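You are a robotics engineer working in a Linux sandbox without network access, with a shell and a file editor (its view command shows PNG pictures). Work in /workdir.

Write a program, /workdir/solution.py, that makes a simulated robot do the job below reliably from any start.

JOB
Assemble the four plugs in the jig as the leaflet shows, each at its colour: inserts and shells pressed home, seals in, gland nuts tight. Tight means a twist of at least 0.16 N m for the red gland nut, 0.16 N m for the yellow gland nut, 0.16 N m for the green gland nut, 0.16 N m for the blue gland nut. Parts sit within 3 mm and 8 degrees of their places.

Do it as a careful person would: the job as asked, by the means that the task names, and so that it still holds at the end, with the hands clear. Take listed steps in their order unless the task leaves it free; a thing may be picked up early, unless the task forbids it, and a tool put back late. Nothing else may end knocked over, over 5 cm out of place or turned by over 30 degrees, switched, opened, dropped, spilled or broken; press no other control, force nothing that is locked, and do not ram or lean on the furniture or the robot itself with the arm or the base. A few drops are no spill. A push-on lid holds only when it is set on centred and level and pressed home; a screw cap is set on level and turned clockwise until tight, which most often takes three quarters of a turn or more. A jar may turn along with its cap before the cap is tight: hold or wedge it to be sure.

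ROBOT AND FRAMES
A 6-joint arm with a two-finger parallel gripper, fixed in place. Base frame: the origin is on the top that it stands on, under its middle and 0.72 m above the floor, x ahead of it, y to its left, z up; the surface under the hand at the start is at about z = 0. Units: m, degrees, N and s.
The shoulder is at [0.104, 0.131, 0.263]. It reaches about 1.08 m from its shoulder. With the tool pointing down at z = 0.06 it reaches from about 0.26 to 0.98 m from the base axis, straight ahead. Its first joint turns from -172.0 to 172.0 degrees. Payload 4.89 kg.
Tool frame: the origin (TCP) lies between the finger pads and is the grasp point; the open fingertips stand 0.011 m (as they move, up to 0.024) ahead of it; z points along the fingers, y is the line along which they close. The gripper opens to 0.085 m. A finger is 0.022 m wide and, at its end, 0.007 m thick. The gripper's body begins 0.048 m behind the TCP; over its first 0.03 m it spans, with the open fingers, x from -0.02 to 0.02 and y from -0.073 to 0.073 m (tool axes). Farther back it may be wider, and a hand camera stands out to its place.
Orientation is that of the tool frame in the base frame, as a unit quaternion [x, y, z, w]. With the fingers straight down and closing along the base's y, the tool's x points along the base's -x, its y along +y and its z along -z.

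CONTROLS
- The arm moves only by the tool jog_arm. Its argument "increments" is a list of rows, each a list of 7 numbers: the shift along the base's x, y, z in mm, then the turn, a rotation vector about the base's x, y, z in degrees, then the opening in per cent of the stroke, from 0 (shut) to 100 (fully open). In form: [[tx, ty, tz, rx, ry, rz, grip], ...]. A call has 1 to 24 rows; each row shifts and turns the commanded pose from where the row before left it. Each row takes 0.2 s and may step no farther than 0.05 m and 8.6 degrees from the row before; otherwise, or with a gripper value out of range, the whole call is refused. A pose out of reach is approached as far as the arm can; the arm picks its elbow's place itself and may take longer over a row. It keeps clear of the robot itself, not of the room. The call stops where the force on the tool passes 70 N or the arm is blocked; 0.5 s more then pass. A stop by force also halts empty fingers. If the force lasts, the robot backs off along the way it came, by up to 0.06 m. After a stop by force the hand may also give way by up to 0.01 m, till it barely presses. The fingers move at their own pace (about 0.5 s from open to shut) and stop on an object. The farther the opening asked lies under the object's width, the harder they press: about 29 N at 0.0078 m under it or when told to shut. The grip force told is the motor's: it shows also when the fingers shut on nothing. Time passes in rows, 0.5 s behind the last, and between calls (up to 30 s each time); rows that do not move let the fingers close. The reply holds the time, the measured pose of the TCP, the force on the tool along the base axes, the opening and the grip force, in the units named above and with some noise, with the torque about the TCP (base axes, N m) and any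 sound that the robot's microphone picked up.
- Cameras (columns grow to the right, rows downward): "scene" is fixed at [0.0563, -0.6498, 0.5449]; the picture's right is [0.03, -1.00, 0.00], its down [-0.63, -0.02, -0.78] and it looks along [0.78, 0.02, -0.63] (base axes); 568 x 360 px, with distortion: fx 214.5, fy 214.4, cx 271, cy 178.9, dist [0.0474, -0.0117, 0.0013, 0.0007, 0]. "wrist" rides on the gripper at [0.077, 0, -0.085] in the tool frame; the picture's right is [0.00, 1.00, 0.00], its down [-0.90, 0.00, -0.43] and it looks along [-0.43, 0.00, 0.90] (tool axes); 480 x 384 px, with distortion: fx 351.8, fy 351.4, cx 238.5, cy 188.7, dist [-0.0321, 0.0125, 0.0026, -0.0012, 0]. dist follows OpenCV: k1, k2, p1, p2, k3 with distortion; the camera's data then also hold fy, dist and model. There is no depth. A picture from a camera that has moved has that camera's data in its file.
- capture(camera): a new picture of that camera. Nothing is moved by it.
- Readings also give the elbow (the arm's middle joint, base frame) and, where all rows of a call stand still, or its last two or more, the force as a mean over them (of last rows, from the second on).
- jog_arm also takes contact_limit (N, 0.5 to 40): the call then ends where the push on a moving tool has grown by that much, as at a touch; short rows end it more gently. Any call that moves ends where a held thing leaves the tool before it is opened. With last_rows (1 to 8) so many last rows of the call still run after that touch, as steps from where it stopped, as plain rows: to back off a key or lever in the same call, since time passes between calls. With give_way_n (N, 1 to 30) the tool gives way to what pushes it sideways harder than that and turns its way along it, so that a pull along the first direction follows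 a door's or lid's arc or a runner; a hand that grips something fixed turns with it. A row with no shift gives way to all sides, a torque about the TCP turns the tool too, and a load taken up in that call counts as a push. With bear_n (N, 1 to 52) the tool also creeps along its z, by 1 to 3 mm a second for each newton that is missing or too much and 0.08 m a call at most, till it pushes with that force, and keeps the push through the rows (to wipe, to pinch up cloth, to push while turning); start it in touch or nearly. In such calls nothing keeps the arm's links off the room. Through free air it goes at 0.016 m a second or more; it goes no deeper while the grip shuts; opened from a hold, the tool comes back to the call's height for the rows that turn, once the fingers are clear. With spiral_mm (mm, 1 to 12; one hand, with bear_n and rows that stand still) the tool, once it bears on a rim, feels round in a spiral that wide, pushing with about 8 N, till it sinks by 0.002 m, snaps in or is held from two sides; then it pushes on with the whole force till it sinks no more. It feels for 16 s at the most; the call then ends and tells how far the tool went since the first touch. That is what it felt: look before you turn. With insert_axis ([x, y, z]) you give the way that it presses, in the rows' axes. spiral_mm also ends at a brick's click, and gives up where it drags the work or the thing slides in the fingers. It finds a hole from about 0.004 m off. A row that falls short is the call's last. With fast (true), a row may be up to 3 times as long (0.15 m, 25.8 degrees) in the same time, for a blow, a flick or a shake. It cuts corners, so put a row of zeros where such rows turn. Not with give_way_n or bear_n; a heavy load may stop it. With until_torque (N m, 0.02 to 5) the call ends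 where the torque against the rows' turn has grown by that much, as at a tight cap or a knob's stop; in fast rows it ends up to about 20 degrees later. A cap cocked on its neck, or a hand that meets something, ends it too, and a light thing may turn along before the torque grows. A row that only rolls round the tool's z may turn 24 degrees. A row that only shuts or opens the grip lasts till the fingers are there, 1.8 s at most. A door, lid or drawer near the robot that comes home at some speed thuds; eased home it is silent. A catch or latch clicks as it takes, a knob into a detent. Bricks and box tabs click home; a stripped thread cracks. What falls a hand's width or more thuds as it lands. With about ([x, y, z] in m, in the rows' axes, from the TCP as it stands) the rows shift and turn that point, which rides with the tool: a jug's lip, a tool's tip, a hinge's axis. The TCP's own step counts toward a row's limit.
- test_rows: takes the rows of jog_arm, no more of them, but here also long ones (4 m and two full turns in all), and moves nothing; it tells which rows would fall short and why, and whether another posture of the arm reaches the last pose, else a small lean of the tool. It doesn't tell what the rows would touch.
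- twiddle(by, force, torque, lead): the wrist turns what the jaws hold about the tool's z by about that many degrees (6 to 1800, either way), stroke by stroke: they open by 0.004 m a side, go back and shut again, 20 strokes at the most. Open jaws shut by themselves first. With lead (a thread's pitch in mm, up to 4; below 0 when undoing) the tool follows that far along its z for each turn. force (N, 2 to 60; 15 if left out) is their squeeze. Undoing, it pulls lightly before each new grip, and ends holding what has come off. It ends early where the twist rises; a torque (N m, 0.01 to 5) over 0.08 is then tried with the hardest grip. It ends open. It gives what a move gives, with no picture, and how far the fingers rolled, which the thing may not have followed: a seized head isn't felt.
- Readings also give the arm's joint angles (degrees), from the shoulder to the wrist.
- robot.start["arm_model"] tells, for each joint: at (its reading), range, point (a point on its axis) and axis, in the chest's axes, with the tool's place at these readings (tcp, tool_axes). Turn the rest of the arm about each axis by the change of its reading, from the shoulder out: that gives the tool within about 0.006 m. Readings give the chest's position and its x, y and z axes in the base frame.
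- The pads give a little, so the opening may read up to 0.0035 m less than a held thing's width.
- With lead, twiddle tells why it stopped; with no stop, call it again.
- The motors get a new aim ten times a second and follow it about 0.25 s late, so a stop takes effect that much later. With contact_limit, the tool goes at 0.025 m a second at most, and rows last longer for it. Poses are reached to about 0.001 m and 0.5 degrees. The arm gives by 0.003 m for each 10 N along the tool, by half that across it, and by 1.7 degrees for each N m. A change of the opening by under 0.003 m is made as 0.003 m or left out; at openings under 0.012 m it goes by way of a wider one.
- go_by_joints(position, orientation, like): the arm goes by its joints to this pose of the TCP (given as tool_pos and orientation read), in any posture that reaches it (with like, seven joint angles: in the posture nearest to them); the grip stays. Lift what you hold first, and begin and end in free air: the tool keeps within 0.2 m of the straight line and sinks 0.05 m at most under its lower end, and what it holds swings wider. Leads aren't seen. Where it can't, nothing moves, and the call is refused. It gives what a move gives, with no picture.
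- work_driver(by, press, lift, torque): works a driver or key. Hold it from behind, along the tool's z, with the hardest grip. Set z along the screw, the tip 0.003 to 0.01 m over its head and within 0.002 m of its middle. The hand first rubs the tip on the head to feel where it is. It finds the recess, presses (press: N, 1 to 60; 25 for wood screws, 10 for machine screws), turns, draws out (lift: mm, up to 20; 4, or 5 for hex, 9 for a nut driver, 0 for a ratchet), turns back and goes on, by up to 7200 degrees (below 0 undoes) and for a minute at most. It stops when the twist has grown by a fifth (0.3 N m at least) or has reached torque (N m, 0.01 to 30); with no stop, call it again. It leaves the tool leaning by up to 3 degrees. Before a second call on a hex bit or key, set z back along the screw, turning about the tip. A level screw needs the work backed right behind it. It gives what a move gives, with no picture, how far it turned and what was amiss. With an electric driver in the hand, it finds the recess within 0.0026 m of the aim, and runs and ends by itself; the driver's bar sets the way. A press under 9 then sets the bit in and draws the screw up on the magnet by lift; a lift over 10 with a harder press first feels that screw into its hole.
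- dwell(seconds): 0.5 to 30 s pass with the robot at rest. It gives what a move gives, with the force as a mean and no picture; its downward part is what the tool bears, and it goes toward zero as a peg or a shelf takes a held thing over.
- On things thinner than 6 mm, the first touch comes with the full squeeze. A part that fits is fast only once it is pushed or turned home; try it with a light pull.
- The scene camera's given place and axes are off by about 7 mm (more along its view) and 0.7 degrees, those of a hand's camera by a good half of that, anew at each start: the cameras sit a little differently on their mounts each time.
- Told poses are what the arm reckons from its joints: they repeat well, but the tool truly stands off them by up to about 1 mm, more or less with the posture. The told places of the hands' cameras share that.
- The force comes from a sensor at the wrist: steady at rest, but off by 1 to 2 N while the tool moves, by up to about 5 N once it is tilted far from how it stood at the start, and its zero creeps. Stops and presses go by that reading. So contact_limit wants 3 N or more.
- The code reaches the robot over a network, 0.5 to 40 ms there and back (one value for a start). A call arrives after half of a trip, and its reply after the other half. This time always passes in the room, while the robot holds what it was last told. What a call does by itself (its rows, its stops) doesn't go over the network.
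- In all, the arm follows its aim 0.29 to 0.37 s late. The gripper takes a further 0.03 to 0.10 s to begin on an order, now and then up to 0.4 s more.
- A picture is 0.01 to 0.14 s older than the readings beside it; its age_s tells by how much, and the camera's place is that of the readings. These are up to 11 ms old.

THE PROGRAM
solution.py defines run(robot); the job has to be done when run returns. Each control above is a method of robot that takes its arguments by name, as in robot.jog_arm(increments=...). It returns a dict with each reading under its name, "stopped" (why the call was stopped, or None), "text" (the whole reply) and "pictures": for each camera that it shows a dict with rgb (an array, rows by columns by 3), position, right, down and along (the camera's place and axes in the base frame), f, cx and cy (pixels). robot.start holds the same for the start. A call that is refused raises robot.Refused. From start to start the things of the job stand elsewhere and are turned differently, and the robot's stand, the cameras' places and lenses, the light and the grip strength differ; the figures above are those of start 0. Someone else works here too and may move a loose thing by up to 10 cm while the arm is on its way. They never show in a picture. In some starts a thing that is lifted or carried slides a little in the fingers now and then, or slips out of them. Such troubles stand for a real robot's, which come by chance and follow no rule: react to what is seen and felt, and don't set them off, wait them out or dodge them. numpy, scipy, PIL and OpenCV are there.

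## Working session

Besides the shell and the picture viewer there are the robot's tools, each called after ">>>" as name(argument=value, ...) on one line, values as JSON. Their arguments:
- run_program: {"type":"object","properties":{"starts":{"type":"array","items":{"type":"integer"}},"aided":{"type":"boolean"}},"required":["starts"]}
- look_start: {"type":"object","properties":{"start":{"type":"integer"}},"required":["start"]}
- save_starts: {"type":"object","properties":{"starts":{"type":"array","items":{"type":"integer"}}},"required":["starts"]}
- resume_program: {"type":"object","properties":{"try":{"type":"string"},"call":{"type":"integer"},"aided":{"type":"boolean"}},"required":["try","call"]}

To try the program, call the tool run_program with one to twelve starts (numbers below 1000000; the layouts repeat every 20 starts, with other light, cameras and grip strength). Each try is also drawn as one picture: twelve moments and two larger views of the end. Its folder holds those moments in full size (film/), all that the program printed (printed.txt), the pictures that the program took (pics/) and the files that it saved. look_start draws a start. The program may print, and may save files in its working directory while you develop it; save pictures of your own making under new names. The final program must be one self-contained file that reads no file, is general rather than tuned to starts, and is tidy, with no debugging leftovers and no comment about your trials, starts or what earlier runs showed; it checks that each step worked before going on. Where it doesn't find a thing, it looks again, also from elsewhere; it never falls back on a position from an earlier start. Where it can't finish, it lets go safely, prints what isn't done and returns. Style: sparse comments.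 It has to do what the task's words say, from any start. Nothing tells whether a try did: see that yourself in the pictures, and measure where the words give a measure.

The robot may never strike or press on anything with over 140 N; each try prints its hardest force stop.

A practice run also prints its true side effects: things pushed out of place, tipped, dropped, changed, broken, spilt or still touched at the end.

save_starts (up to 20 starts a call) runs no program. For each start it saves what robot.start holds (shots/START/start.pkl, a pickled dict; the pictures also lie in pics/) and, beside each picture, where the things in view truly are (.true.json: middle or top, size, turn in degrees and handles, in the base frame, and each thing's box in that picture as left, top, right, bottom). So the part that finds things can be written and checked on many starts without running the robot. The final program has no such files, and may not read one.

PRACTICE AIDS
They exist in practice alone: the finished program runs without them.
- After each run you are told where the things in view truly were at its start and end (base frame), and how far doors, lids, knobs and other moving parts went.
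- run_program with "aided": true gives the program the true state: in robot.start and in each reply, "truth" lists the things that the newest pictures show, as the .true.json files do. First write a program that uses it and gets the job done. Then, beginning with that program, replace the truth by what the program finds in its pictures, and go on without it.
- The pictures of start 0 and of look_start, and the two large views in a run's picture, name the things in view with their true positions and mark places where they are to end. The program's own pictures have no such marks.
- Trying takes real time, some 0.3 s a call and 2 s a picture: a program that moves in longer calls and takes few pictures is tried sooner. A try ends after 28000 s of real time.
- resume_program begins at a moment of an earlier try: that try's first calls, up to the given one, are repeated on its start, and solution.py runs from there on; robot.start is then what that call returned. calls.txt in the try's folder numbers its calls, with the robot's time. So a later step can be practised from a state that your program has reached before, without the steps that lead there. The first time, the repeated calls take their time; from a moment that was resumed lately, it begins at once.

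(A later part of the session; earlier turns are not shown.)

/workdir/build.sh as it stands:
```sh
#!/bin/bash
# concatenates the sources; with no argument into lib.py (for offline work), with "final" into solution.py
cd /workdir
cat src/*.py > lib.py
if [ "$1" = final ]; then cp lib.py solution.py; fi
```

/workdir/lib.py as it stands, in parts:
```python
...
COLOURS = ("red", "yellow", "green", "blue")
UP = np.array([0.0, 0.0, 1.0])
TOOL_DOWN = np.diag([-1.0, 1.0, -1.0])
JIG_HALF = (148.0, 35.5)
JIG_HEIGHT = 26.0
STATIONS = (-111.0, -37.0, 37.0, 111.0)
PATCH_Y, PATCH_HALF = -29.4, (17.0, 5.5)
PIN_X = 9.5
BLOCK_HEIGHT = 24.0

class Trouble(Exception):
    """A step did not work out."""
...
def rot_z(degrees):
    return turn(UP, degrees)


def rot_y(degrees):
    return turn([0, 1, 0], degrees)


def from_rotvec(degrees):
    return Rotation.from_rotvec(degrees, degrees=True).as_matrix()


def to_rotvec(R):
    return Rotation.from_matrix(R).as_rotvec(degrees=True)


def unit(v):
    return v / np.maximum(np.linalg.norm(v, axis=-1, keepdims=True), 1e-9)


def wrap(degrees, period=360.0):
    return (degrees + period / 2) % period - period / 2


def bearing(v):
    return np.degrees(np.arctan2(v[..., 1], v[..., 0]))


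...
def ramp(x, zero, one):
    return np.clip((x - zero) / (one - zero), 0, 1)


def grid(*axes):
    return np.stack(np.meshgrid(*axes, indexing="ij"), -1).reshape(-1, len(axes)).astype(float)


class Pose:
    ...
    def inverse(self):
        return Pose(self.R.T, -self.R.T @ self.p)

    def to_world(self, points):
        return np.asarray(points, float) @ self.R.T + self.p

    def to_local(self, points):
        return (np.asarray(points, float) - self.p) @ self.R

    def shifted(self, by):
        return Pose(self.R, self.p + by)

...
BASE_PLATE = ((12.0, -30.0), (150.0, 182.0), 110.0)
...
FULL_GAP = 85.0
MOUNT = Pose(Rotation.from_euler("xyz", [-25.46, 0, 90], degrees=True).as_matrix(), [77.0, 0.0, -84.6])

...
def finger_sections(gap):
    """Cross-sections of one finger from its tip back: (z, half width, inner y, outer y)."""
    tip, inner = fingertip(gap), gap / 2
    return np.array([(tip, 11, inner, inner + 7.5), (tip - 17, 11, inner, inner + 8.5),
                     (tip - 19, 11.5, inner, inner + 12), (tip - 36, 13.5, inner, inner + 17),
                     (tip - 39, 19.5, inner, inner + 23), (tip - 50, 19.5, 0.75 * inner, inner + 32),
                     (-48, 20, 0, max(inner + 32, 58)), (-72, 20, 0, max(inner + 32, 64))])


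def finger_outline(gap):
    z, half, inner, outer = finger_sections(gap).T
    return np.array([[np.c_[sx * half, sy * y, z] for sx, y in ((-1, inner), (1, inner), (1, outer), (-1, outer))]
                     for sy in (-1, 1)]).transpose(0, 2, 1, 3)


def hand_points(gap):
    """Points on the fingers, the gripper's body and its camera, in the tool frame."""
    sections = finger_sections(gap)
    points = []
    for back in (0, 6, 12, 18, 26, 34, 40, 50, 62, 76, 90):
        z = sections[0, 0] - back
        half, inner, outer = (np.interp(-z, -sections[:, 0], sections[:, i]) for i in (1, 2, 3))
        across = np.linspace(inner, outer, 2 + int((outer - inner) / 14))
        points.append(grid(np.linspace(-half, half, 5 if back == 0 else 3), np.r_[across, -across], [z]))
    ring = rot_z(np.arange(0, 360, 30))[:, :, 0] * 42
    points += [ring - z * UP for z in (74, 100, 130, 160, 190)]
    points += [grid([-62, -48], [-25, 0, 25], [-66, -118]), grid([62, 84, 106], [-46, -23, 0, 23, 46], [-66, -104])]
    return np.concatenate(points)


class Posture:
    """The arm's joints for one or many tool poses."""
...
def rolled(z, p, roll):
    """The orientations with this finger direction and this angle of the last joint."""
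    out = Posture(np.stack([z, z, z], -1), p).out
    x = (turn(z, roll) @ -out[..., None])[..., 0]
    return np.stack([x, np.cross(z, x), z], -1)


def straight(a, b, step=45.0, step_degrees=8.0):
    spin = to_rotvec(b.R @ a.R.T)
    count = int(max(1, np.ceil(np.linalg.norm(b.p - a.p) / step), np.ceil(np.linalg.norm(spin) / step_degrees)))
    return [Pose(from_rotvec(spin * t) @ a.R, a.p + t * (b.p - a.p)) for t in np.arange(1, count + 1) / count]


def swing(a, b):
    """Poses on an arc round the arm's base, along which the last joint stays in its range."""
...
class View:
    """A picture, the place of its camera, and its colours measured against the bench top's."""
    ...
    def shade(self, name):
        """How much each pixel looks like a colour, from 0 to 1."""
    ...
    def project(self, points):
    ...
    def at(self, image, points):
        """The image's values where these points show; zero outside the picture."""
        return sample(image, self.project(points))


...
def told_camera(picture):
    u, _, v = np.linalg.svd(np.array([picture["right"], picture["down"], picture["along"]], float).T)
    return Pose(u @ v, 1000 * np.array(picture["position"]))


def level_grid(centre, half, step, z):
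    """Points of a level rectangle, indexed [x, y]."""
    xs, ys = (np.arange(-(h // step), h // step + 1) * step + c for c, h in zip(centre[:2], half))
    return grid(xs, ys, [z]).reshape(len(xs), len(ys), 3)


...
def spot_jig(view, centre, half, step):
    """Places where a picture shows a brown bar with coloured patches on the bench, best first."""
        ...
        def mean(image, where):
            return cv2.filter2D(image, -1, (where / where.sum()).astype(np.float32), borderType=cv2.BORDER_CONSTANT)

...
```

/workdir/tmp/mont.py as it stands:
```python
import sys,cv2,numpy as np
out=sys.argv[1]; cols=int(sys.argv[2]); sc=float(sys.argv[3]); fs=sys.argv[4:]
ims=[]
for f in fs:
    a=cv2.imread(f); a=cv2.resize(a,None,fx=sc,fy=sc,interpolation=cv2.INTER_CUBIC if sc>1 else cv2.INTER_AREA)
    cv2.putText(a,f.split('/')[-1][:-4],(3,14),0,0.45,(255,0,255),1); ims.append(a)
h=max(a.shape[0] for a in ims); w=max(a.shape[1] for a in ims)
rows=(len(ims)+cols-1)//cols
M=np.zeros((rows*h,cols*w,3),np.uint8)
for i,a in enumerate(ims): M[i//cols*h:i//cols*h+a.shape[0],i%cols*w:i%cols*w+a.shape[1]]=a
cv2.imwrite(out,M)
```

View /workdir/tmp/a.png

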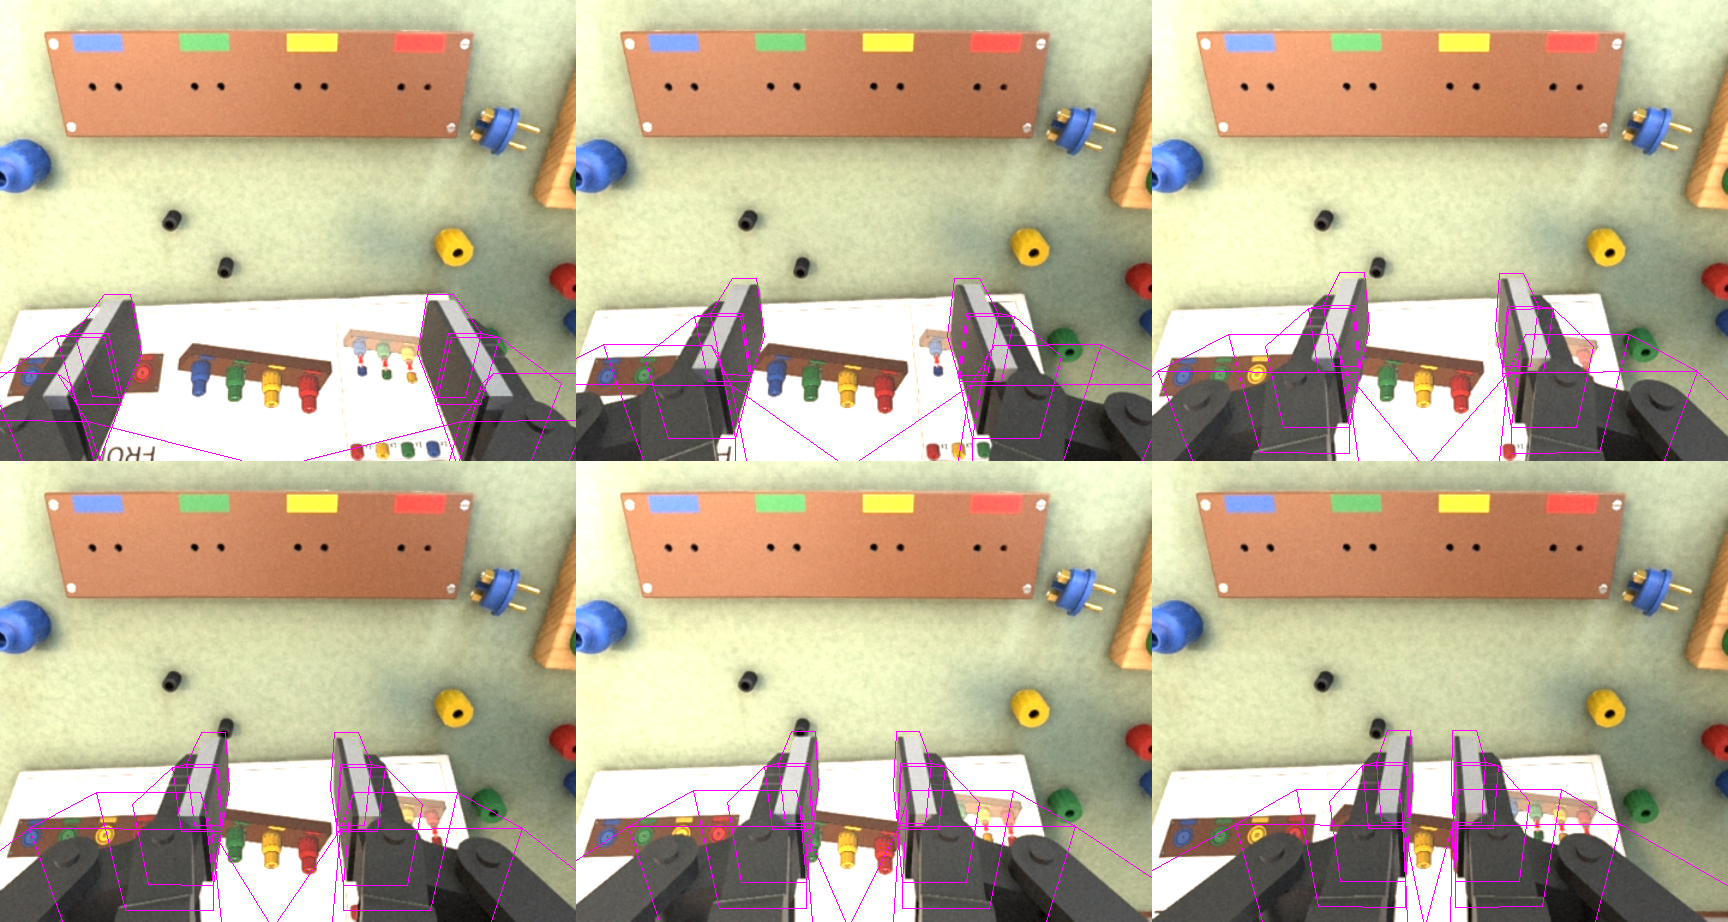

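```bash
cd /workdir && python - <<'EOF'
import re
s=open('src/15_hand.py').read()
a=s.index("MOUNT = Pose("); b=s.index("\n",a)+1; s=s[:a]+s[b:]
a=s.index("    return np.array([(tip, 11"); b=s.index("def finger_outline")
s=s[:a]+'''    return np.array([(tip, 11, inner, inner + 7.5), (tip - 12, 11, inner, inner + 7.5),
                     (tip - 15, 11, inner, inner + 11.5), (tip - 34, 13.5, inner, inner + 16),
                     (tip - 42, 15, inner, inner + 29), (-48, 20, 0.7 * inner, max(inner + 32, 58)),
                     (-72, 20, 0.7 * inner, max(inner + 32, 64))])


'''+s[b:]
s=s.replace("for back in (0, 6, 12, 18, 26, 34, 40, 50, 62, 76, 90):","for back in (0, 6, 12, 16, 25, 34, 42, 52, 64, 78, 90):")
s=s.replace("points += [grid([-62","points += [grid([-20, 0, 20], [-14, 0, 14], [-48]), grid([-62").replace("[-66, -118]), grid(","[-66, -118]),\n               grid(")
open('src/15_hand.py','w').write(s)
EOF
cat >> src/30_jig.py <<'EOF'


HOLES = np.array([(x + side * PIN_X, 0, 0) for x in STATIONS for side in (-1, 1)])
PATCHES = np.array([(x, PATCH_Y, 0) for x in STATIONS])


def jig_marks(view, jig):
    """The pixels of the jig's holes and colour patches, as (index into HOLES + PATCHES, pixel)."""
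    red = view.rgb[..., 0] + 4
    dark = ramp(cv2.GaussianBlur(red, (0, 0), 0.8) / cv2.medianBlur(red.clip(0, 255).astype(np.uint8), 19), 0.85, 0.55)
    dark = (dark * view.clear).astype(np.float32)
    shifts = grid(np.arange(-14, 15), np.arange(-14, 15), [0])
    tries = [(view.at(dark, jig.to_world(HOLES @ rot_z(yaw).T + shifts[:, None])).sum(1), yaw) for yaw in np.arange(-4, 4.1, 0.5)]
    score, yaw = max(tries, key=lambda item: item[0].max())
    if score.max() < 3:
        return []
    jig = jig @ Pose(rot_z(yaw), shifts[score.argmax()])
    marks = []
    for index, mark in enumerate(np.r_[HOLES, PATCHES]):
        is_hole = index < len(HOLES)
        around = level_grid((0, 0), (5.5, 5.5) if is_hole else (22, 8), 0.25, 0)
        for _ in range(4):
            cells = jig.to_world(mark + around)
            if view.at(view.clear, cells).min() < 0.99:
                break
            colours = view.at(view.rgb, cells)
            if is_hole:
                radius = np.linalg.norm(around, axis=-1)
                weight = ramp(colours[..., 0] / max(np.median(colours[radius > 4, 0]), 1), 0.85, 0.6) * (radius < 4.5)
            else:
                board = np.median(np.r_[colours[:8, 20:], colours[-8:, 20:]], (0, 1))
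                paint = np.median(colours[50:-50, 24:-24], (0, 1)) - board
                weight = ramp((colours - board) @ paint / max(paint @ paint, 100), 0.3, 0.7) * (around[..., 1] > -6.5)
            area = weight.sum() / 16
            if not (8 < area < 40 if is_hole else 300 < area < 450):
                break
            mark = mark + (weight[..., None] * around).sum((0, 1)) / weight.sum()
        else:
            marks.append((index, view.project(jig.to_world(mark))))
    return marks


def calibrate(views, jig, mount):
    """The jig's pose and the camera's true mount that together explain the marks in all views."""
    marks = [jig_marks(view, jig) for view in views]
    if sum(len(found) >= 6 for found in marks) < 4:
        raise Trouble("the jig's holes were not seen from enough sides")

    def unpack(x):
        return jig @ Pose(rot_z(x[3]), x[:3]), mount @ Pose(from_rotvec(x[7:10]), x[4:7])

    def misfit(x):
        new_jig, new_mount = unpack(x)
        places = new_jig.to_world(np.r_[HOLES, PATCHES + [0, x[10], 0]])
        errors = [[(new_jig.p[2] - JIG_HEIGHT) / 3], x[4:7] / 30, x[7:10] / 3, [x[10] / 3]]
        for view, found in zip(views, marks):
            view.camera = view.tool @ new_mount
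            errors += [view.project(places[index]) - pixel for index, pixel in found]
        return np.concatenate(errors)

    result = least_squares(misfit, np.zeros(11), loss="soft_l1", f_scale=0.3)
    if np.median(np.abs(misfit(result.x))) > 0.6:
        raise Trouble("the views of the jig do not agree")
    return unpack(result.x)


def station_colours(views, jig):
    spots = jig.to_world(PATCHES[:, None] + grid(np.arange(-12, 13, 4), [-2, 0, 2], [0]))
    votes = sum(np.array([view.at(view.shade(colour) * view.clear, spots).mean(1) for colour in COLOURS]) for view in views)
    order = max(itertools.permutations(range(4)), key=lambda p: votes[range(4), p].sum())
    return dict(zip(COLOURS, order))
EOF
cat > src/50_bench.py <<'EOF'


# ---------------------------------------------------------------- what stands on the bench

class Bench:
    """A height map laid along the jig; y runs from the jig towards the leaflet and the wall."""
    HALF, COARSE, FINE = np.array([760.0, 560.0]), 5.0, 1.25
    LEVELS = np.r_[np.arange(0, 60, 3), 60, 70, 80, 90, 100, 115, 130, 160, 190, 220, 250, 280]
    UNKNOWN, LEAFLET = 110.0, 275.0

    def __init__(self, jig):
        self.jig = jig
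        self.frame = Pose(jig.R, jig.p * [1, 1, 0])
        self.local = level_grid((0, 0), self.HALF, self.COARSE, 0)
        self.cells = self.frame.to_world(self.local)
        self.carved = np.full(self.cells.shape[:2], self.UNKNOWN)
        self.bare_votes = np.zeros(self.carved.shape)
        self.parts, self.block, self.wall = [], None, 400.0
        self.fields = {}

    def changed(self):
        self.fields = {}

    def carve(self, view):
        """Whatever lies on a ray that ends on bare bench is free air."""
        bare = cv2.erode((view.shade("bench") * view.clear > 0.5).astype(np.float32), np.ones((3, 3)))
        self.bare_votes += view.at(bare, self.cells) > 0.5
        for z in (0, 12, 25, 40, 60, 80):
            todo = self.carved > z
            self.carved[todo] = np.where(view.at(bare, self.cells[todo] + z * UP) > 0.5, z, self.carved[todo])
        self.changed()

    def boxes(self):
        centre, half, top = BASE_PLATE
        boxes = [(self.jig, JIG_HALF, JIG_HEIGHT), (Pose(np.eye(3), [*centre, 0]), np.add(half, 15), top)]
        return boxes + ([(self.block, (BLOCK_HALF, BLOCK_HALF), BLOCK_HEIGHT)] if self.block else [])

    def strange_things(self):
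        """Heights of everything but the jig, the block and the parts."""
        heights = self.carved.copy()
        for pose, half, _ in self.boxes():
            heights[(np.abs(pose.to_local(self.cells)[..., :2]) < np.add(half, 20)).all(-1)] = 0
        for part in self.parts:
            heights[np.linalg.norm((self.cells - part.centre)[..., :2], axis=-1) < part.shape.radius + 20] = 0
        y = self.local[0, :, 1]
        bare = ndimage.binary_opening(self.carved == 0, np.ones((5, 5)))
        back = np.where(bare, y, 120).max(1).clip(120)
        self.wall = max(400.0, np.percentile(back, 90))
        wide = ndimage.grey_closing(back, 50) < back + 40
        leaning = np.clip((y - back[:, None]) * 2.2, 0, self.LEAFLET)
        heights = np.where(wide[:, None] & (back[:, None] > 120) & (leaning > 0), leaning, np.maximum(heights, leaning))
        heights[:, y > self.wall] = 999
        return heights

    def to_index(self, points):
        return (self.frame.to_local(points)[..., :2] + self.HALF) / self.FINE

    def heights(self, without):
        size = (2 * self.HALF / self.FINE).astype(int) + 1
        heights = cv2.resize(self.strange_things().astype(np.float32), tuple(size[::-1]), interpolation=cv2.INTER_NEAREST)
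        patches = [(pose.to_world(grid([-half[0], half[0]], [-half[1], half[1]], [0])), top) for pose, half, top in self.boxes()]
        for part in self.parts:
            if part is not without:
                patches += [(points, points[:, 2].max()) for points in part.solids()]
        for points, top in patches:
            corners = self.to_index(points)[:, ::-1]
            low = np.clip(corners.min(0).astype(int), 0, size[::-1] - 1)
            window = heights[low[1]:max(int(corners[:, 1].max()) + 2, 0), low[0]:max(int(corners[:, 0].max()) + 2, 0)]
            if window.size:
                stamp = np.zeros(window.shape, np.float32)
                cv2.fillConvexPoly(stamp, cv2.convexHull(((corners - low) * 16).round().astype(np.int32)), float(top), shift=4)
                np.maximum(window, stamp, out=window)
        return heights

    def clearance(self, points, without=None):
        """Level distance from each point to the nearest thing that reaches up to it."""
        if without not in self.fields:
            heights = self.heights(without)
            self.fields = {without: np.array([
                np.minimum(4 * self.FINE * cv2.distanceTransform((heights <= level).astype(np.uint8), cv2.DIST_L2, 5), 255).astype(np.uint8)
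                for level in self.LEVELS])}
        field = self.fields[without]
        i, j = np.moveaxis(np.clip(self.to_index(points).round().astype(int), 0, np.array(field.shape[1:]) - 1), -1, 0)
        level = np.searchsorted(self.LEVELS, points[..., 2] - 1.5, "right") - 1
        return np.where(level < 0, -1.0, field[level, i, j] / 4 - self.FINE / 2)

    def room(self, R, p, points, without=None):
        """For tool poses, the least clearance of these tool points and of the arm; negative out of reach."""
        posture = Posture(R, p)
        hand = self.clearance(points @ np.swapaxes(R, -1, -2) + p[..., None, :], without).min(-1)
        links = posture.links()
        arm_clear = (self.clearance(links - 58 * UP, without) > 55).all(-1)
        from_wall = self.wall - self.frame.to_local(links)[..., 1] - 60
        under_shelf = (links[..., 2] + 60 < np.interp(from_wall, [20, 170, 215, 216], [420, 600, 600, 9999])).all(-1)
        return np.where(posture.in_reach & arm_clear & under_shelf, hand, -9.0)
EOF
sed -i 's/^BLOCK_HEIGHT = 24.0/BLOCK_HALF, BLOCK_HEIGHT = 62.0, 24.0/' src/10_head.py
cat > src/60_arm.py <<'EOF'


# ---------------------------------------------------------------- moving and looking

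class Arm:
    """Keeps track of the commanded pose, which the rows of jog_arm build on."""

    def __init__(self, robot):
        self.robot = robot
        self.reply = robot.start
        self.aim, self.aim_known = self.pose, False
        self.asked_gap = self.gap
        self.heard = ""
        self.told_mount = self.mount = self.pose.inverse() @ told_camera(robot.start["pictures"]["wrist"])
        self.bench_tint = None

    @property
    def pose(self):
        return Pose(Rotation.from_quat(self.reply["orientation"]).as_matrix(), 1000 * np.array(self.reply["tool_pos"]))

    @property
    def gap(self):
        return 1000 * self.reply["opening"]

    @property
    def force(self):
        return np.array(self.reply["force"], float)

    def rows(self, poses):
        grip = float(np.clip(100 * self.asked_gap / FULL_GAP, 0, 100))
        return [[*(b.p - a.p).tolist(), *to_rotvec(b.R @ a.R.T).tolist(), grip] for a, b in zip([self.aim] + poses, poses)]

    def follow(self, poses, **options):
        """Runs through the poses; tells whether the call ran to its end."""
        for first in range(0, len(poses), 24):
            chunk = poses[first:first + 24]
            self.reply = self.robot.jog_arm(increments=self.rows(chunk), **options)
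            self.heard += "".join(line for line in self.reply["text"].splitlines() if line.startswith("heard"))
            start, self.aim = self.aim, chunk[-1]
            if self.reply["stopped"] and "contact_limit" in options:
                way = unit(self.aim.p - start.p)
                self.aim = Pose(self.aim.R, start.p + way * (way @ (self.pose.p - start.p)))
                return False
            if self.reply["stopped"] or "bear_n" in options or "fall short" in self.reply["text"]:
                self.aim, self.aim_known = self.pose, False
                return not self.reply["stopped"] and "bear_n" in options
        return True

    def line(self, goal, step=45.0, **options):
        return self.follow(straight(self.aim, goal, step), **options)

    def lift(self, by, step=45.0, **options):
        return self.line(self.aim.shifted(by * UP), step, **options)

    def set_gap(self, gap):
        self.asked_gap = gap
        self.follow([self.aim] * 2)

    def anchor(self):
        """Makes the commanded pose exactly known again; the hand has to be in free air."""
        if self.aim_known:
            return
        try:
            self.reply = self.robot.go_by_joints(position=(self.aim.p / 1000).tolist(), like=list(self.reply["joint angles"]),
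                                                 orientation=Rotation.from_matrix(self.aim.R).as_quat().tolist())
            self.aim_known = True
        except self.robot.Refused:
            self.aim = self.pose

    def can_follow(self, poses):
        spread = [poses[i] for i in np.unique(np.linspace(len(poses) - 1, 0, min(len(poses), 24)).round().astype(int))]
        try:
            return "would fall short" not in self.robot.test_rows(increments=self.rows(spread))
        except self.robot.Refused:
            return True

    def picture(self):
        picture = self.robot.capture(camera="wrist")["pictures"]["wrist"]
        tool = Pose(told_camera(picture).R @ self.told_mount.R.T, self.pose.p)
        view = View(picture, tool @ self.mount, self.bench_tint)
        view.tool = tool
        for finger in finger_outline(self.gap):
            for piece in zip(finger, finger[1:]):
                outline = view.project(tool.to_world(np.concatenate(piece))).clip(-2000, 2000)
                cv2.fillConvexPoly(view.clear, cv2.convexHull(outline.astype(np.int32)), 0.0)
        view.clear = cv2.erode(view.clear, np.ones((5, 5)))
        return view


def stack(poses):
    return np.array([pose.R for pose in poses]), np.array([pose.p for pose in poses])


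class Pilot:
    """Finds free ways over the bench and places to look from."""

    def __init__(self, arm, bench):
        self.arm, self.bench = arm, bench
        self.held, self.in_hand = None, None

    def outline(self, gap):
        points = hand_points(gap)
        return np.r_[points, self.in_hand.to_world(self.held.shape.hull[::4])] if self.held else points

    def ways(self, a, b):
        hub = self.bench.frame.to_world([0, -70, 0])
        for by_hub in (False, True):
            for height in (None, 100, 130, 170, 210, 250, 295):
                if height is None:
                    stops = [] if not by_hub else None
                else:
                    stops = [Pose(pose.R, [*pose.p[:2], max(height, pose.p[2])]) for pose in (a, b)]
                    if by_hub:
                        middle = np.r_[hub[:2], height]
                        stops.insert(1, Pose(rolled(-UP, middle, Posture(*stack([a, b])).roll.mean()), middle))
                if stops is not None:
                    stops = [a] + stops + [b]
                    yield [pose for s, t in zip(stops, stops[1:]) if np.abs(s.p - t.p).max() + np.abs(s.R - t.R).max() > 1e-6
                           for pose in swing(s, t)]

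    def way_to(self, goal, gap):
        points = self.outline(gap)
        start = self.arm.aim
        ends = self.bench.room(*stack([start, goal]), points, self.held)
        for way in self.ways(start, goal):
            if not way:
                return [goal]
            dense = [pose for s, t in zip([start] + way, way) for pose in straight(s, t, 16, 4)]
            R, p = stack(dense)
            travelled = [np.linalg.norm((p - end.p)[:, :2], axis=1) + 2 * np.linalg.norm(to_rotvec(R @ end.R.T), axis=1) for end in (start, goal)]
            sag = np.minimum(np.min(travelled, 0) / 3, 15)
            wanted = np.minimum(15, np.min([room - 1.5 + 0.1 * t for room, t in zip(ends, travelled)], 0))
            if (self.bench.room(R, p - sag[:, None] * UP, points, self.held) >= wanted).all() and self.arm.can_follow(way):
                return way
        return None

    def go(self, goal, gap=None):
        """Travels to the goal; tells whether there was a way."""
        arm = self.arm
        way = self.way_to(goal, arm.gap if gap is None else max(gap, arm.gap))
        if way is None:
            return False
        if gap is not None:
            arm.asked_gap = gap
        if not arm.follow(way + [goal]):
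            raise Trouble("the arm was stopped on its way: " + str(arm.reply["stopped"]))
        arm.anchor()
        return True

    def look(self, target, distance, slant_wanted=22.0, azimuth=None, unlike=()):
        """A picture of a point from the handiest free place, or None."""
        arm = self.arm
        options = grid(np.arange(0, 360, 15), [8, 22, 32, 42, 52, 62], [1, 1.25, 1.6])
        azimuths, slants, farther = options.T
        sight = arm.mount.R @ unit(np.array([0, -0.1, 1]))
        R = rot_z(azimuths) @ rot_y(np.degrees(np.arctan2(-sight[0], sight[2])) - slants) @ TOOL_DOWN
        rays = R @ sight
        p = target - rays * (distance * farther)[:, None] - R @ arm.mount.p
        cost = np.abs(slants - slant_wanted) / 10 + 6 * (farther - 1) + effort(arm.aim, R, p) / 2 + 2 * Posture(R, p).strain
        if azimuth is not None:
            cost += np.abs(wrap(azimuths - azimuth)) / 8
        for view in unlike:
            cost += 10 * ramp(np.degrees(np.arccos(np.clip(rays @ unit(target - view.camera.p), -1, 1))), 42, 10)
        cost[self.bench.room(R, p - 10 * UP, self.outline(FULL_GAP), self.held) < 15] = np.inf
        cost[~Posture(R, p).in_reach] = np.inf
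        for best in np.argsort(cost)[:6]:
            if np.isfinite(cost[best]) and self.go(Pose(R[best], p[best]), FULL_GAP):
                view = arm.picture()
                self.bench.carve(view)
                return view
        return None


def effort(start, R, p):
    """Roughly the seconds that the arm takes from a pose to others."""
    roll = np.abs(Posture(R, p).roll - Posture(start.R, start.p).roll)
    lean = np.degrees(np.arccos(np.clip(R[..., 2] @ start.axis, -1, 1)))
    return np.maximum(np.hypot(roll, lean) / 42, np.linalg.norm(p - start.p, axis=-1) / 240)
EOF
cat > src/80_job.py <<'EOF'


# ---------------------------------------------------------------- the job

class Job:
    def __init__(self, robot):
        self.robot = robot
        self.arm = Arm(robot)
        self.views = []

    def find_jig(self):
        arm = self.arm
        scene = self.robot.start["pictures"]["scene"]
        guesses = spot_jig(View(scene, told_camera(scene)), (250, -100), 850, 6)
        jig = guesses[0][1]
        self.bench = Bench(jig)
        self.pilot = Pilot(arm, self.bench)
        here = jig.to_local(arm.aim.p)
        if here[1] > 40:
            arm.line(Pose(arm.aim.R, jig.to_world([0.6 * here[0], 40, here[2]])))
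        view = self.pilot.look(jig.p, 330, azimuth=bearing(jig.R[:, 1]))
        jig = spot_jig(view, jig.p, 300, 3)[0][1]
        self.bench.jig = jig
        arm.bench_tint = view.bench_tint
        self.views = [view]
        roll = Posture(arm.aim.R, arm.aim.p).roll
        heading = bearing(-arm.aim.R[:, 0]) + roll
        for roll, slant_wanted in np.array([(-135, 22), (-80, 42), (-45, 22), (45, 22), (90, 42), (135, 22)])[::-1 if roll > 0 else 1]:
            self.views.append(self.pilot.look(jig.p, 270, slant_wanted, heading - roll))
        self.views = [view for view in self.views if view]
        jig, arm.mount = calibrate(self.views, jig, arm.mount)
        self.bench = self.pilot.bench = Bench(jig)
        for view in self.views:
            self.bench.carve(view)
        self.stations = {colour: jig @ Pose(np.eye(3), [STATIONS[i], 0, 0]) for colour, i in station_colours(self.views, jig).items()}

    def survey(self):
        frame = self.bench.frame
        for x, y in ((-170, -90), (-370, -70), (-370, 190), (-170, 210), (170, 190), (370, 170), (370, -70), (170, -130)):
            view = self.pilot.look(frame.to_world([x, y, 0]), 380, unlike=self.views[-1:])
            if view:
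                self.views.append(view)
EOF
cat > dev.py <<'EOF'
"""Development wrapper: logs what the program does."""
import sys,pickle,time,traceback
import numpy as np
np.set_printoptions(precision=1,suppress=True,linewidth=170)
LOG=None
def say(*a):
    global LOG
    if LOG is None: LOG=open('log.txt','w')
    print(*a,file=LOG,flush=True)
class Spy:
    def __init__(s,robot):
        s.r=robot; s.start=robot.start; s.Refused=robot.Refused; s.last=robot.start; s.n=0; s.f=open('shots.pkl','wb'); s.tag=''; s.t0=time.time(); s.truth=robot.start.get('truth')
    def __getattr__(s,name):
        def call(**k):
            s.n+=1
            try: r=getattr(s.r,name)(**k)
            except s.Refused as e: say(s.n,name,'REFUSED',e); raise
            if name=='capture':
                s.truth=r.get('truth',s.truth)
                pickle.dump(dict(n=s.n,tag=s.tag,pictures=r['pictures'],truth=r.get('truth'),**{q:s.last[q] for q in('tool_pos','orientation','opening')}),s.f); s.f.flush()
                say(s.n,'capture',s.tag)
            elif name=='test_rows':
                if 'would fall short' in r: say(s.n,'test_rows short:',str(r['would fall short'])[:200])
            else:
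                s.last=r
                std=('time','tool_pos','orientation','force','wrist_torque','opening','grasp_force','joint angles','elbow','joints allow','chest','mean force')
                ex=' / '.join(l for l in r['text'].split('\n') if not l.startswith(std))
                say(s.n,f"t={r['time']:.0f}",name[:3],len(k.get('increments',[])),{a:b for a,b in k.items() if a not in('increments','like','position','orientation')} or '',np.array(r['tool_pos'])*1000,'F',r['force'],'T',r['wrist_torque'],'gap',round(r['opening']*1000,1),r['grasp_force'],'j6',r['joint angles'][-1],ex[:250])
            return r
        return call
def load(path):
    out=[]
    with open(path,'rb') as f:
        while True:
            try: out.append(pickle.load(f))
            except EOFError: return out
EOF
./build.sh; cat > solution.py <<'EOF'
import sys; sys.path.insert(0,'/workdir')
from lib import *
from dev import *
def run(robot):
    t0=time.time(); spy=Spy(robot); job=Job(spy)
    try:
        spy.tag='jig'; job.find_jig(); m=job.arm.told_mount.inverse()@job.arm.mount
        say('jig',job.bench.jig.p,bearing(job.bench.jig.R[:,0]),m.p,to_rotvec(m.R)*10,{c:s.p for c,s in job.stations.items()})
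        spy.tag='survey'; job.survey()
        T={}
        for r in [robot.start]+load('shots.pkl'):
            for t in r['truth']: T[t['name']+(str(t['centre']) if 'seal' in t['name'] else '')]=t
        pickle.dump(dict(T=T,jig=(job.bench.jig.R,job.bench.jig.p),mount=(job.arm.mount.R,job.arm.mount.p),told=(job.arm.told_mount.R,job.arm.told_mount.p)),open('meta.pkl','wb'))
        todo=[t for t in T.values() if 'insert' in t['name']]
        for k in('nut','seal','shell'): todo.append(max((t for t in T.values() if k in t['name']),key=lambda t:np.hypot(*t['centre'][:2])))
        for t in todo:
            spy.tag=t['name']; c=np.array(t['centre'])*1000
            v=job.pilot.look(c,190); 
            w=job.pilot.look(c,190,35,unlike=[v] if v else [])
            if not(v and w): say('NO VIEW',t['name'])
    except Exception: say(traceback.format_exc())
    say('real',t0,time.time()-t0)
EOF
```

```text
(no output)
```

>>> run_program(starts=[0,1], aided=true)

```text
start 0: the program ran to its end; ended at 99 s after 91 calls; force stops 0; side effects: none; picture: runs/013_start0/film.png
truly, at the start (base frame, m): cord seal middle [0.838, -0.253, 0.009], turned -131.0 degrees; red pin insert middle [0.418, -0.058, 0.022], turned -82.0 degrees; red plug shell middle [0.803, -0.563, 0.022], turned 108.0 degrees; red gland nut middle [0.494, 0.03, 0.011], turned 43.0 degrees; yellow pin insert middle [0.409, -0.248, 0.027], turned -7.0 degrees; yellow plug shell middle [0.975, -0.437, 0.022], turned -49.0 degrees; yellow gland nut middle [0.637, -0.04, 0.011], turned -178.0 degrees; green pin insert middle [0.483, -0.19, 0.027], turned -7.0 degrees; green plug shell middle [0.695, -0.454, 0.022], turned 45.0 degrees; green gland nut middle [0.539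, -0.106, 0.011], turned 154.0 degrees; blue pin insert middle [0.475, -0.256, 0.027], turned -7.0 degrees; blue plug shell middle [0.826, -0.306, 0.022], turned -145.0 degrees; blue gland nut middle [0.6, 0.09, 0.011], turned -105.0 degrees; plug leaflet middle [0.872, -0.077, 0.133], turned -44.0 degrees; slotted block middle [0.446, -0.219, 0.012], turned -7.0 degrees; grey lead middle [0.424, 0.178, 0.003]
truly, at the end (base frame, m): red pin insert middle [0.418, -0.058, 0.022], turned -82.0 degrees; red plug shell middle [0.803, -0.563, 0.022], turned 108.0 degrees; red gland nut middle [0.494, 0.03, 0.011], turned 43.0 degrees; yellow pin insert middle [0.409, -0.248, 0.027], turned -7.0 degrees; yellow plug shell middle [0.975, -0.437, 0.022], turned -49.0 degrees; yellow gland nut middle [0.637, -0.04, 0.011], turned -178.0 degrees; green pin insert middle [0.483, -0.19, 0.027], turned -7.0 degrees; green plug shell middle [0.695, -0.454, 0.022], turned 45.0 degrees; green gland nut middle [0.539, -0.106, 0.011], turned 154.0 degrees; blue pin insert middle [0.475, -0.256, 0.027], turned -7.0 degrees; blue plug shell middle [0.826, -0.306, 0.022], turned -145.0 degrees; blue gland nut middle [0.6, 0.09, 0.011], turned -105.0 degrees; mug middle [1.202, -0.396, 0.048], turned -85.0 degrees; plug leaflet middle [0.872, -0.077, 0.133], turned -44.0 degrees; white tape middle [1.068, -0.742, 0.009], turned 175.0 degrees

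start 1: the program ran to its end; ended at 105 s after 151 calls; force stops 0; side effects: none; picture: runs/013_start1/film.png
truly, at the start (base frame, m): cord seal middle [0.258, -0.25, 0.009], turned 133.0 degrees; red pin insert middle [0.867, -0.281, 0.019], turned -94.0 degrees; red plug shell middle [0.272, -0.111, 0.022], turned -31.0 degrees; red gland nut middle [0.807, -0.452, 0.011], turned 77.0 degrees; yellow pin insert middle [0.855, -0.131, 0.022], turned -135.0 degrees; yellow plug shell middle [0.144, -0.308, 0.022], turned -95.0 degrees; yellow gland nut middle [0.649, -0.307, 0.011], turned 153.0 degrees; green pin insert middle [0.708, -0.302, 0.026], turned -175.0 degrees; green plug shell middle [0.213, -0.196, 0.022], turned -165.0 degrees; green gland nut middle [0.772, -0.355, 0.011], turned -82.0 degrees; blue pin insert middle [0.656, -0.17, 0.022], turned -14.0 degrees; blue plug shell middle [0.264, -0.394, 0.022], turned -177.0 degrees; blue gland nut middle [0.836, -0.351, 0.011], turned 107.0 degrees
truly, at the end (base frame, m): cord seal middle [0.258, -0.25, 0.009], turned 133.0 degrees; cord seal middle [0.193, -0.507, 0.009], turned 54.0 degrees; red pin insert middle [0.867, -0.281, 0.019], turned -94.0 degrees; red plug shell middle [0.272, -0.111, 0.022], turned -31.0 degrees; red gland nut middle [0.807, -0.452, 0.011], turned 77.0 degrees; yellow pin insert middle [0.855, -0.131, 0.022], turned -135.0 degrees; yellow plug shell middle [0.144, -0.308, 0.022], turned -95.0 degrees; yellow gland nut middle [0.649, -0.307, 0.011], turned 153.0 degrees; green pin insert middle [0.708, -0.302, 0.026], turned -175.0 degrees; green plug shell middle [0.213, -0.196, 0.022], turned -165.0 degrees; green gland nut middle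 [0.772, -0.355, 0.011], turned -82.0 degrees; blue pin insert middle [0.656, -0.17, 0.022], turned -14.0 degrees; blue plug shell middle [0.264, -0.394, 0.022], turned -177.0 degrees; blue gland nut middle [0.836, -0.351, 0.011], turned 107.0 degrees; mug middle [0.02, -0.52, 0.048], turned 140.0 degrees; plug leaflet middle [0.557, -0.528, 0.133], turned -173.0 degrees
```

```bash
cd /workdir; for s in 0 1; do grep -v -E '^[0-9]+ (t=|capture)' runs/013_start$s/log.txt | cut -c1-260 | head -30; tail -1 runs/013_start$s/log.txt; done; head -40 runs/013_start0/log.txt | cut -c1-150;  python tmp/mont.py tmp/a.png 6 0.6 runs/013_start0/pics/*wrist.png
```

```text
jig [ 657.2 -289.7   26.6] -45.2562045118205 [-0.8 -0.1 -1.9] [-2.8  3.7  6.4] {'red': array([ 579.1, -210.9,   26.6]), 'yellow': array([ 631.2, -263.5,   26.6]), 'green': array([ 683.2, -316. ,   26.6]), 'blue': array([ 735.3, -368.6,   26.6])}
real 1798175198.475611 85.29768633842468
real 1798175198.475611 85.29768633842468
jig [ 479.9 -210.1   25.7] 179.688898642815 [-1.  -2.2 -4.9] [-3.4  0.7  2.1] {'red': array([ 590.9, -210.7,   25.7]), 'yellow': array([ 516.9, -210.3,   25.7]), 'green': array([ 442.9, -209.9,   25.7]), 'blue': array([ 368.9, -209.5,   25.7])}
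39 test_rows short: row 5, 6, 7 (row 5: the arm would meet the robot's body; short by 0.035 m and 3.0 degrees; no clear posture reaches the last pose from here; it does with the tool turned by [-28.0, 8.0, -6.0] degrees 
40 test_rows short: row 20, 21, 22, 23, 24 (row 20: the arm would meet the robot's body; short by 0.004 m and 0.0 degrees; no clear posture reaches the last pose from here; it does with the tool turned by [-28.0, 8.0, -6
41 test_rows short: row 4, 5, 6 (row 4: the arm would meet the robot's body; short by 0.032 m and 1.0 degrees; no clear posture reaches the last pose from here; it does with the tool turned by [-13.0, 7.0, -3.0] degrees 
42 test_rows short: row 4, 5, 6 (row 4: the arm would meet the robot's body; short by 0.032 m and 1.0 degrees; no clear posture reaches the last pose from here; it does with the tool turned by [-13.0, 7.0, -3.0] degrees 
43 test_rows short: row 4, 5, 6 (row 4: the arm would meet the robot's body; short by 0.032 m and 1.0 degrees; no clear posture reaches the last pose from here; it does with the tool turned by [-13.0, 7.0, -3.0] degrees 
44 test_rows short: row 4, 5, 6 (row 4: the arm would meet the robot's body; short by 0.032 m and 1.0 degrees; no clear posture reaches the last pose from here; it does with the tool turned by [-13.0, 7.0, -3.0] degrees 
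45 test_rows short: row 4, 5, 6 (row 4: the arm would meet the robot's body; short by 0.032 m and 1.0 degrees; no clear posture reaches the last pose from here; it does with the tool turned by [-13.0, 7.0, -3.0] degrees 
46 test_rows short: row 4, 5, 6 (row 4: the arm would meet the robot's body; short by 0.032 m and 1.0 degrees; no clear posture reaches the last pose from here; it does with the tool turned by [-13.0, 7.0, -3.0] degrees 
47 test_rows short: row 5, 6, 7, 8 (row 5: the arm would meet the robot's body; short by 0.032 m and 1.0 degrees; no clear posture reaches the last pose from here; it does with the tool turned by [-13.0, 7.0, -3.0] degre
48 test_rows short: row 20, 21, 22, 23 (row 20: the arm would meet the robot's body; short by 0.009 m and 1.0 degrees; no clear posture reaches the last pose from here; it does with the tool turned by [-13.0, 7.0, -3.0] 
49 test_rows short: row 20, 21, 22, 23 (row 20: the arm would meet the robot's body; short by 0.009 m and 1.0 degrees; no clear posture reaches the last pose from here; it does with the tool turned by [-13.0, 7.0, -3.0] 
50 test_rows short: row 20, 21, 22 (row 20: the arm would meet the robot's body; short by 0.039 m and 6.0 degrees; no clear posture reaches the last pose from here; it does with the tool turned by [-13.0, 7.0, -3.0] degr
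51 test_rows short: row 20, 21, 22 (row 20: the arm would meet the robot's body; short by 0.038 m and 6.0 degrees; no clear posture reaches the last pose from here; it does with the tool turned by [-13.0, 7.0, -3.0] degr
52 test_rows short: row 20, 21, 22 (row 20: the arm would meet the robot's body; short by 0.038 m and 6.0 degrees; no clear posture reaches the last pose from here; it does with the tool turned by [-13.0, 7.0, -3.0] degr
53 test_rows short: row 21, 22, 23 (row 21: the arm would meet the robot's body; short by 0.038 m and 6.0 degrees; no clear posture reaches the last pose from here; it does with the tool turned by [-13.0, 7.0, -3.0] degr
54 test_rows short: row 5, 6 (row 5: the arm would meet the robot's body; short by 0.004 m and 1.0 degrees; no clear posture reaches the last pose from here; it does with the tool turned by [-4.0, 14.0, 0.0] degrees abou
55 test_rows short: row 5, 6 (row 5: the arm would meet the robot's body; short by 0.004 m and 1.0 degrees; no clear posture reaches the last pose from here; it does with the tool turned by [-4.0, 14.0, 0.0] degrees abou
56 test_rows short: row 5, 6 (row 5: the arm would meet the robot's body; short by 0.004 m and 1.0 degrees; no clear posture reaches the last pose from here; it does with the tool turned by [-4.0, 14.0, 0.0] degrees abou
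57 test_rows short: row 5, 6 (row 5: the arm would meet the robot's body; short by 0.004 m and 1.0 degrees; no clear posture reaches the last pose from here; it does with the tool turned by [-4.0, 14.0, 0.0] degrees abou
58 test_rows short: row 5, 6 (row 5: the arm would meet the robot's body; short by 0.004 m and 1.0 degrees; no clear posture reaches the last pose from here; it does with the tool turned by [-4.0, 14.0, 0.0] degrees abou
59 test_rows short: row 5, 6 (row 5: the arm would meet the robot's body; short by 0.004 m and 1.0 degrees; no clear posture reaches the last pose from here; it does with the tool turned by [-4.0, 14.0, 0.0] degrees abou
60 test_rows short: row 6, 7 (row 6: the arm would meet the robot's body; short by 0.006 m and 1.0 degrees; no clear posture reaches the last pose from here; it does with the tool turned by [-4.0, 14.0, 0.0] degrees abou
61 test_rows short: row 23 (row 23: the arm would meet the robot's body; short by 0.04 m and 3.0 degrees; no clear posture reaches the last pose from here; it does with the tool turned by [-4.0, 14.0, 0.0] degrees about 
62 test_rows short: row 23 (row 23: the arm would meet the robot's body; short by 0.039 m and 3.0 degrees; no clear posture reaches the last pose from here; it does with the tool turned by [-4.0, 14.0, 0.0] degrees about
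63 test_rows short: row 22 (row 22: the arm would meet the robot's body; short by 0.039 m and 3.0 degrees; no clear posture reaches the last pose from here; it does with the tool turned by [-4.0, 14.0, 0.0] degrees about
64 test_rows short: row 22 (row 22: the arm would meet the robot's body; short by 0.038 m and 3.0 degrees; no clear posture reaches the last pose from here; it does with the tool turned by [-4.0, 14.0, 0.0] degrees about
65 test_rows short: row 22 (row 22: the arm would meet the robot's body; short by 0.038 m and 3.0 degrees; no clear posture reaches the last pose from here; it does with the tool turned by [-4.0, 14.0, 0.0] degrees about
66 test_rows short: row 23 (row 23: the arm would meet the robot's body; short by 0.039 m and 3.0 degrees; no clear posture reaches the last pose from here; it does with the tool turned by [-4.0, 14.0, 0.0] degrees about
67 test_rows short: row 8 (row 8: the arm would meet the robot's body; short by 0.022 m and 7.0 degrees; no clear posture reaches the last pose from here; it does with the tool turned by [-7.0, 13.0, 0.0] degrees about t
real 1798175198.7180836 99.97483253479004
1 t=2 jog 3  [ 608.5 -186.3  261.4] F [0.4, 0.4, 0.1] T [-0.07, 0.06, 0.02] gap 85.3 0.1 j6 -32.3 
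3 t=5 jog 7  [ 619.8 -316.6  250.4] F [0.3, 0.4, -0.1] T [-0.05, 0.05, 0.01] gap 85.3 0.2 j6 -87.2 
4 t=6 go_ 0  [ 619.8 -316.3  250.5] F [0.4, 0.4, -0.1] T [-0.04, 0.05, 0.01] gap 85.3 0.1 j6 -87.1 
5 capture jig
7 t=9 jog 7  [ 656.8 -313.8  195.3] F [0.5, 0.3, 0.7] T [-0.03, 0.07, 0.02] gap 85.3 0.1 j6 -130.1 
8 capture jig
10 t=11 jog 7  [ 602.2 -346.7  178.1] F [0.9, 0.1, -0.1] T [0.02, 0.12, 0.02] gap 85.3 0.1 j6 -98.8 
11 capture jig
13 t=14 jog 7  [ 636.4 -290.8  194.7] F [0.6, 0.5, 0.0] T [-0.08, 0.08, 0.0] gap 85.3 0.0 j6 -39.1 
14 capture jig
16 t=17 jog 12  [ 658.9 -270.3  194.7] F [0.6, -0.1, 0.3] T [0.01, 0.07, 0.0] gap 85.3 0.0 j6 54.4 
17 capture jig
19 t=19 jog 7  [ 713.6 -237.5  177.7] F [0.8, 0.4, 1.6] T [0.01, 0.03, 0.0] gap 85.3 0.0 j6 112.6 
20 capture jig
22 t=22 jog 7  [ 679.4 -292.5  194.9] F [0.7, 0.1, 0.2] T [-0.01, 0.09, 0.0] gap 85.3 0.1 j6 144.1 
23 capture jig
jig [ 657.2 -289.7   26.6] -45.2562045118205 [-0.8 -0.1 -1.9] [-2.8  3.7  6.4] {'red': array([ 579.1, -210.9,   26.6]), 'yellow': array([ 631.2, -263.
25 t=25 jog 9  [ 503.3 -177.3  268.8] F [0.7, 0.2, 0.3] T [-0.02, 0.08, 0.0] gap 85.3 0.1 j6 82.8 
26 capture survey
28 t=28 jog 8  [329.2 -16.5 268.1] F [1.3, -0.1, 0.3] T [0.04, 0.17, -0.01] gap 85.3 0.1 j6 43.4 
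29 capture survey
31 t=33 jog 24  [555.1  49.8 268.7] F [0.8, 0.1, 0.4] T [-0.02, 0.11, 0.01] gap 85.3 0.1 j6 -123.2 
32 t=34 jog 2  [564.   53.9 268. ] F [0.4, -0.3, -0.2] T [0.04, 0.04, 0.0] gap 85.3 0.0 j6 -130.0 
33 capture survey
35 t=39 jog 19  [763.3 -96.1 253.7] F [0.2, -0.3, 1.1] T [0.05, -0.01, 0.0] gap 85.3 0.1 j6 -155.8 
36 capture survey
38 t=42 jog 12  [ 836.2 -354.3  253.9] F [0.8, -0.4, -0.2] T [0.06, 0.09, 0.02] gap 85.3 0.1 j6 -82.2 
39 capture survey
41 t=46 jog 14  [ 881.3 -277.6  164.8] F [1.1, -0.7, 0.3] T [0.07, 0.19, -0.06] gap 85.3 0.0 j6 15.9 
42 capture survey
44 t=48 jog 7  [ 790.  -526.   253.3] F [0.7, 0.3, -0.5] T [-0.06, 0.1, -0.04] gap 85.3 0.1 j6 0.7 
45 capture survey
47 t=52 jog 11  [ 591.5 -556.9  253.7] F [1.0, 0.1, 0.2] T [0.0, 0.14, 0.01] gap 85.3 0.0 j6 -90.4 
48 capture survey
50 t=56 jog 16  [426.  -61.7 113.9] F [0.2, -0.1, 0.6] T [0.02, 0.02, 0.03] gap 85.3 0.1 j6 -0.6 
51 capture red pin insert
53 t=60 jog 14  [423.5 -52.8 114.2] F [-0.2, -0.7, 1.1] T [0.13, -0.07, 0.0] gap 85.3 0.0 j6 113.5 
54 capture red pin insert
56 t=62 jog 10  [ 400.9 -252.5  118.1] F [0.7, 0.1, 0.8] T [0.02, 0.07, 0.01] gap 85.3 0.0 j6 96.5 
57 capture yellow pin insert
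```

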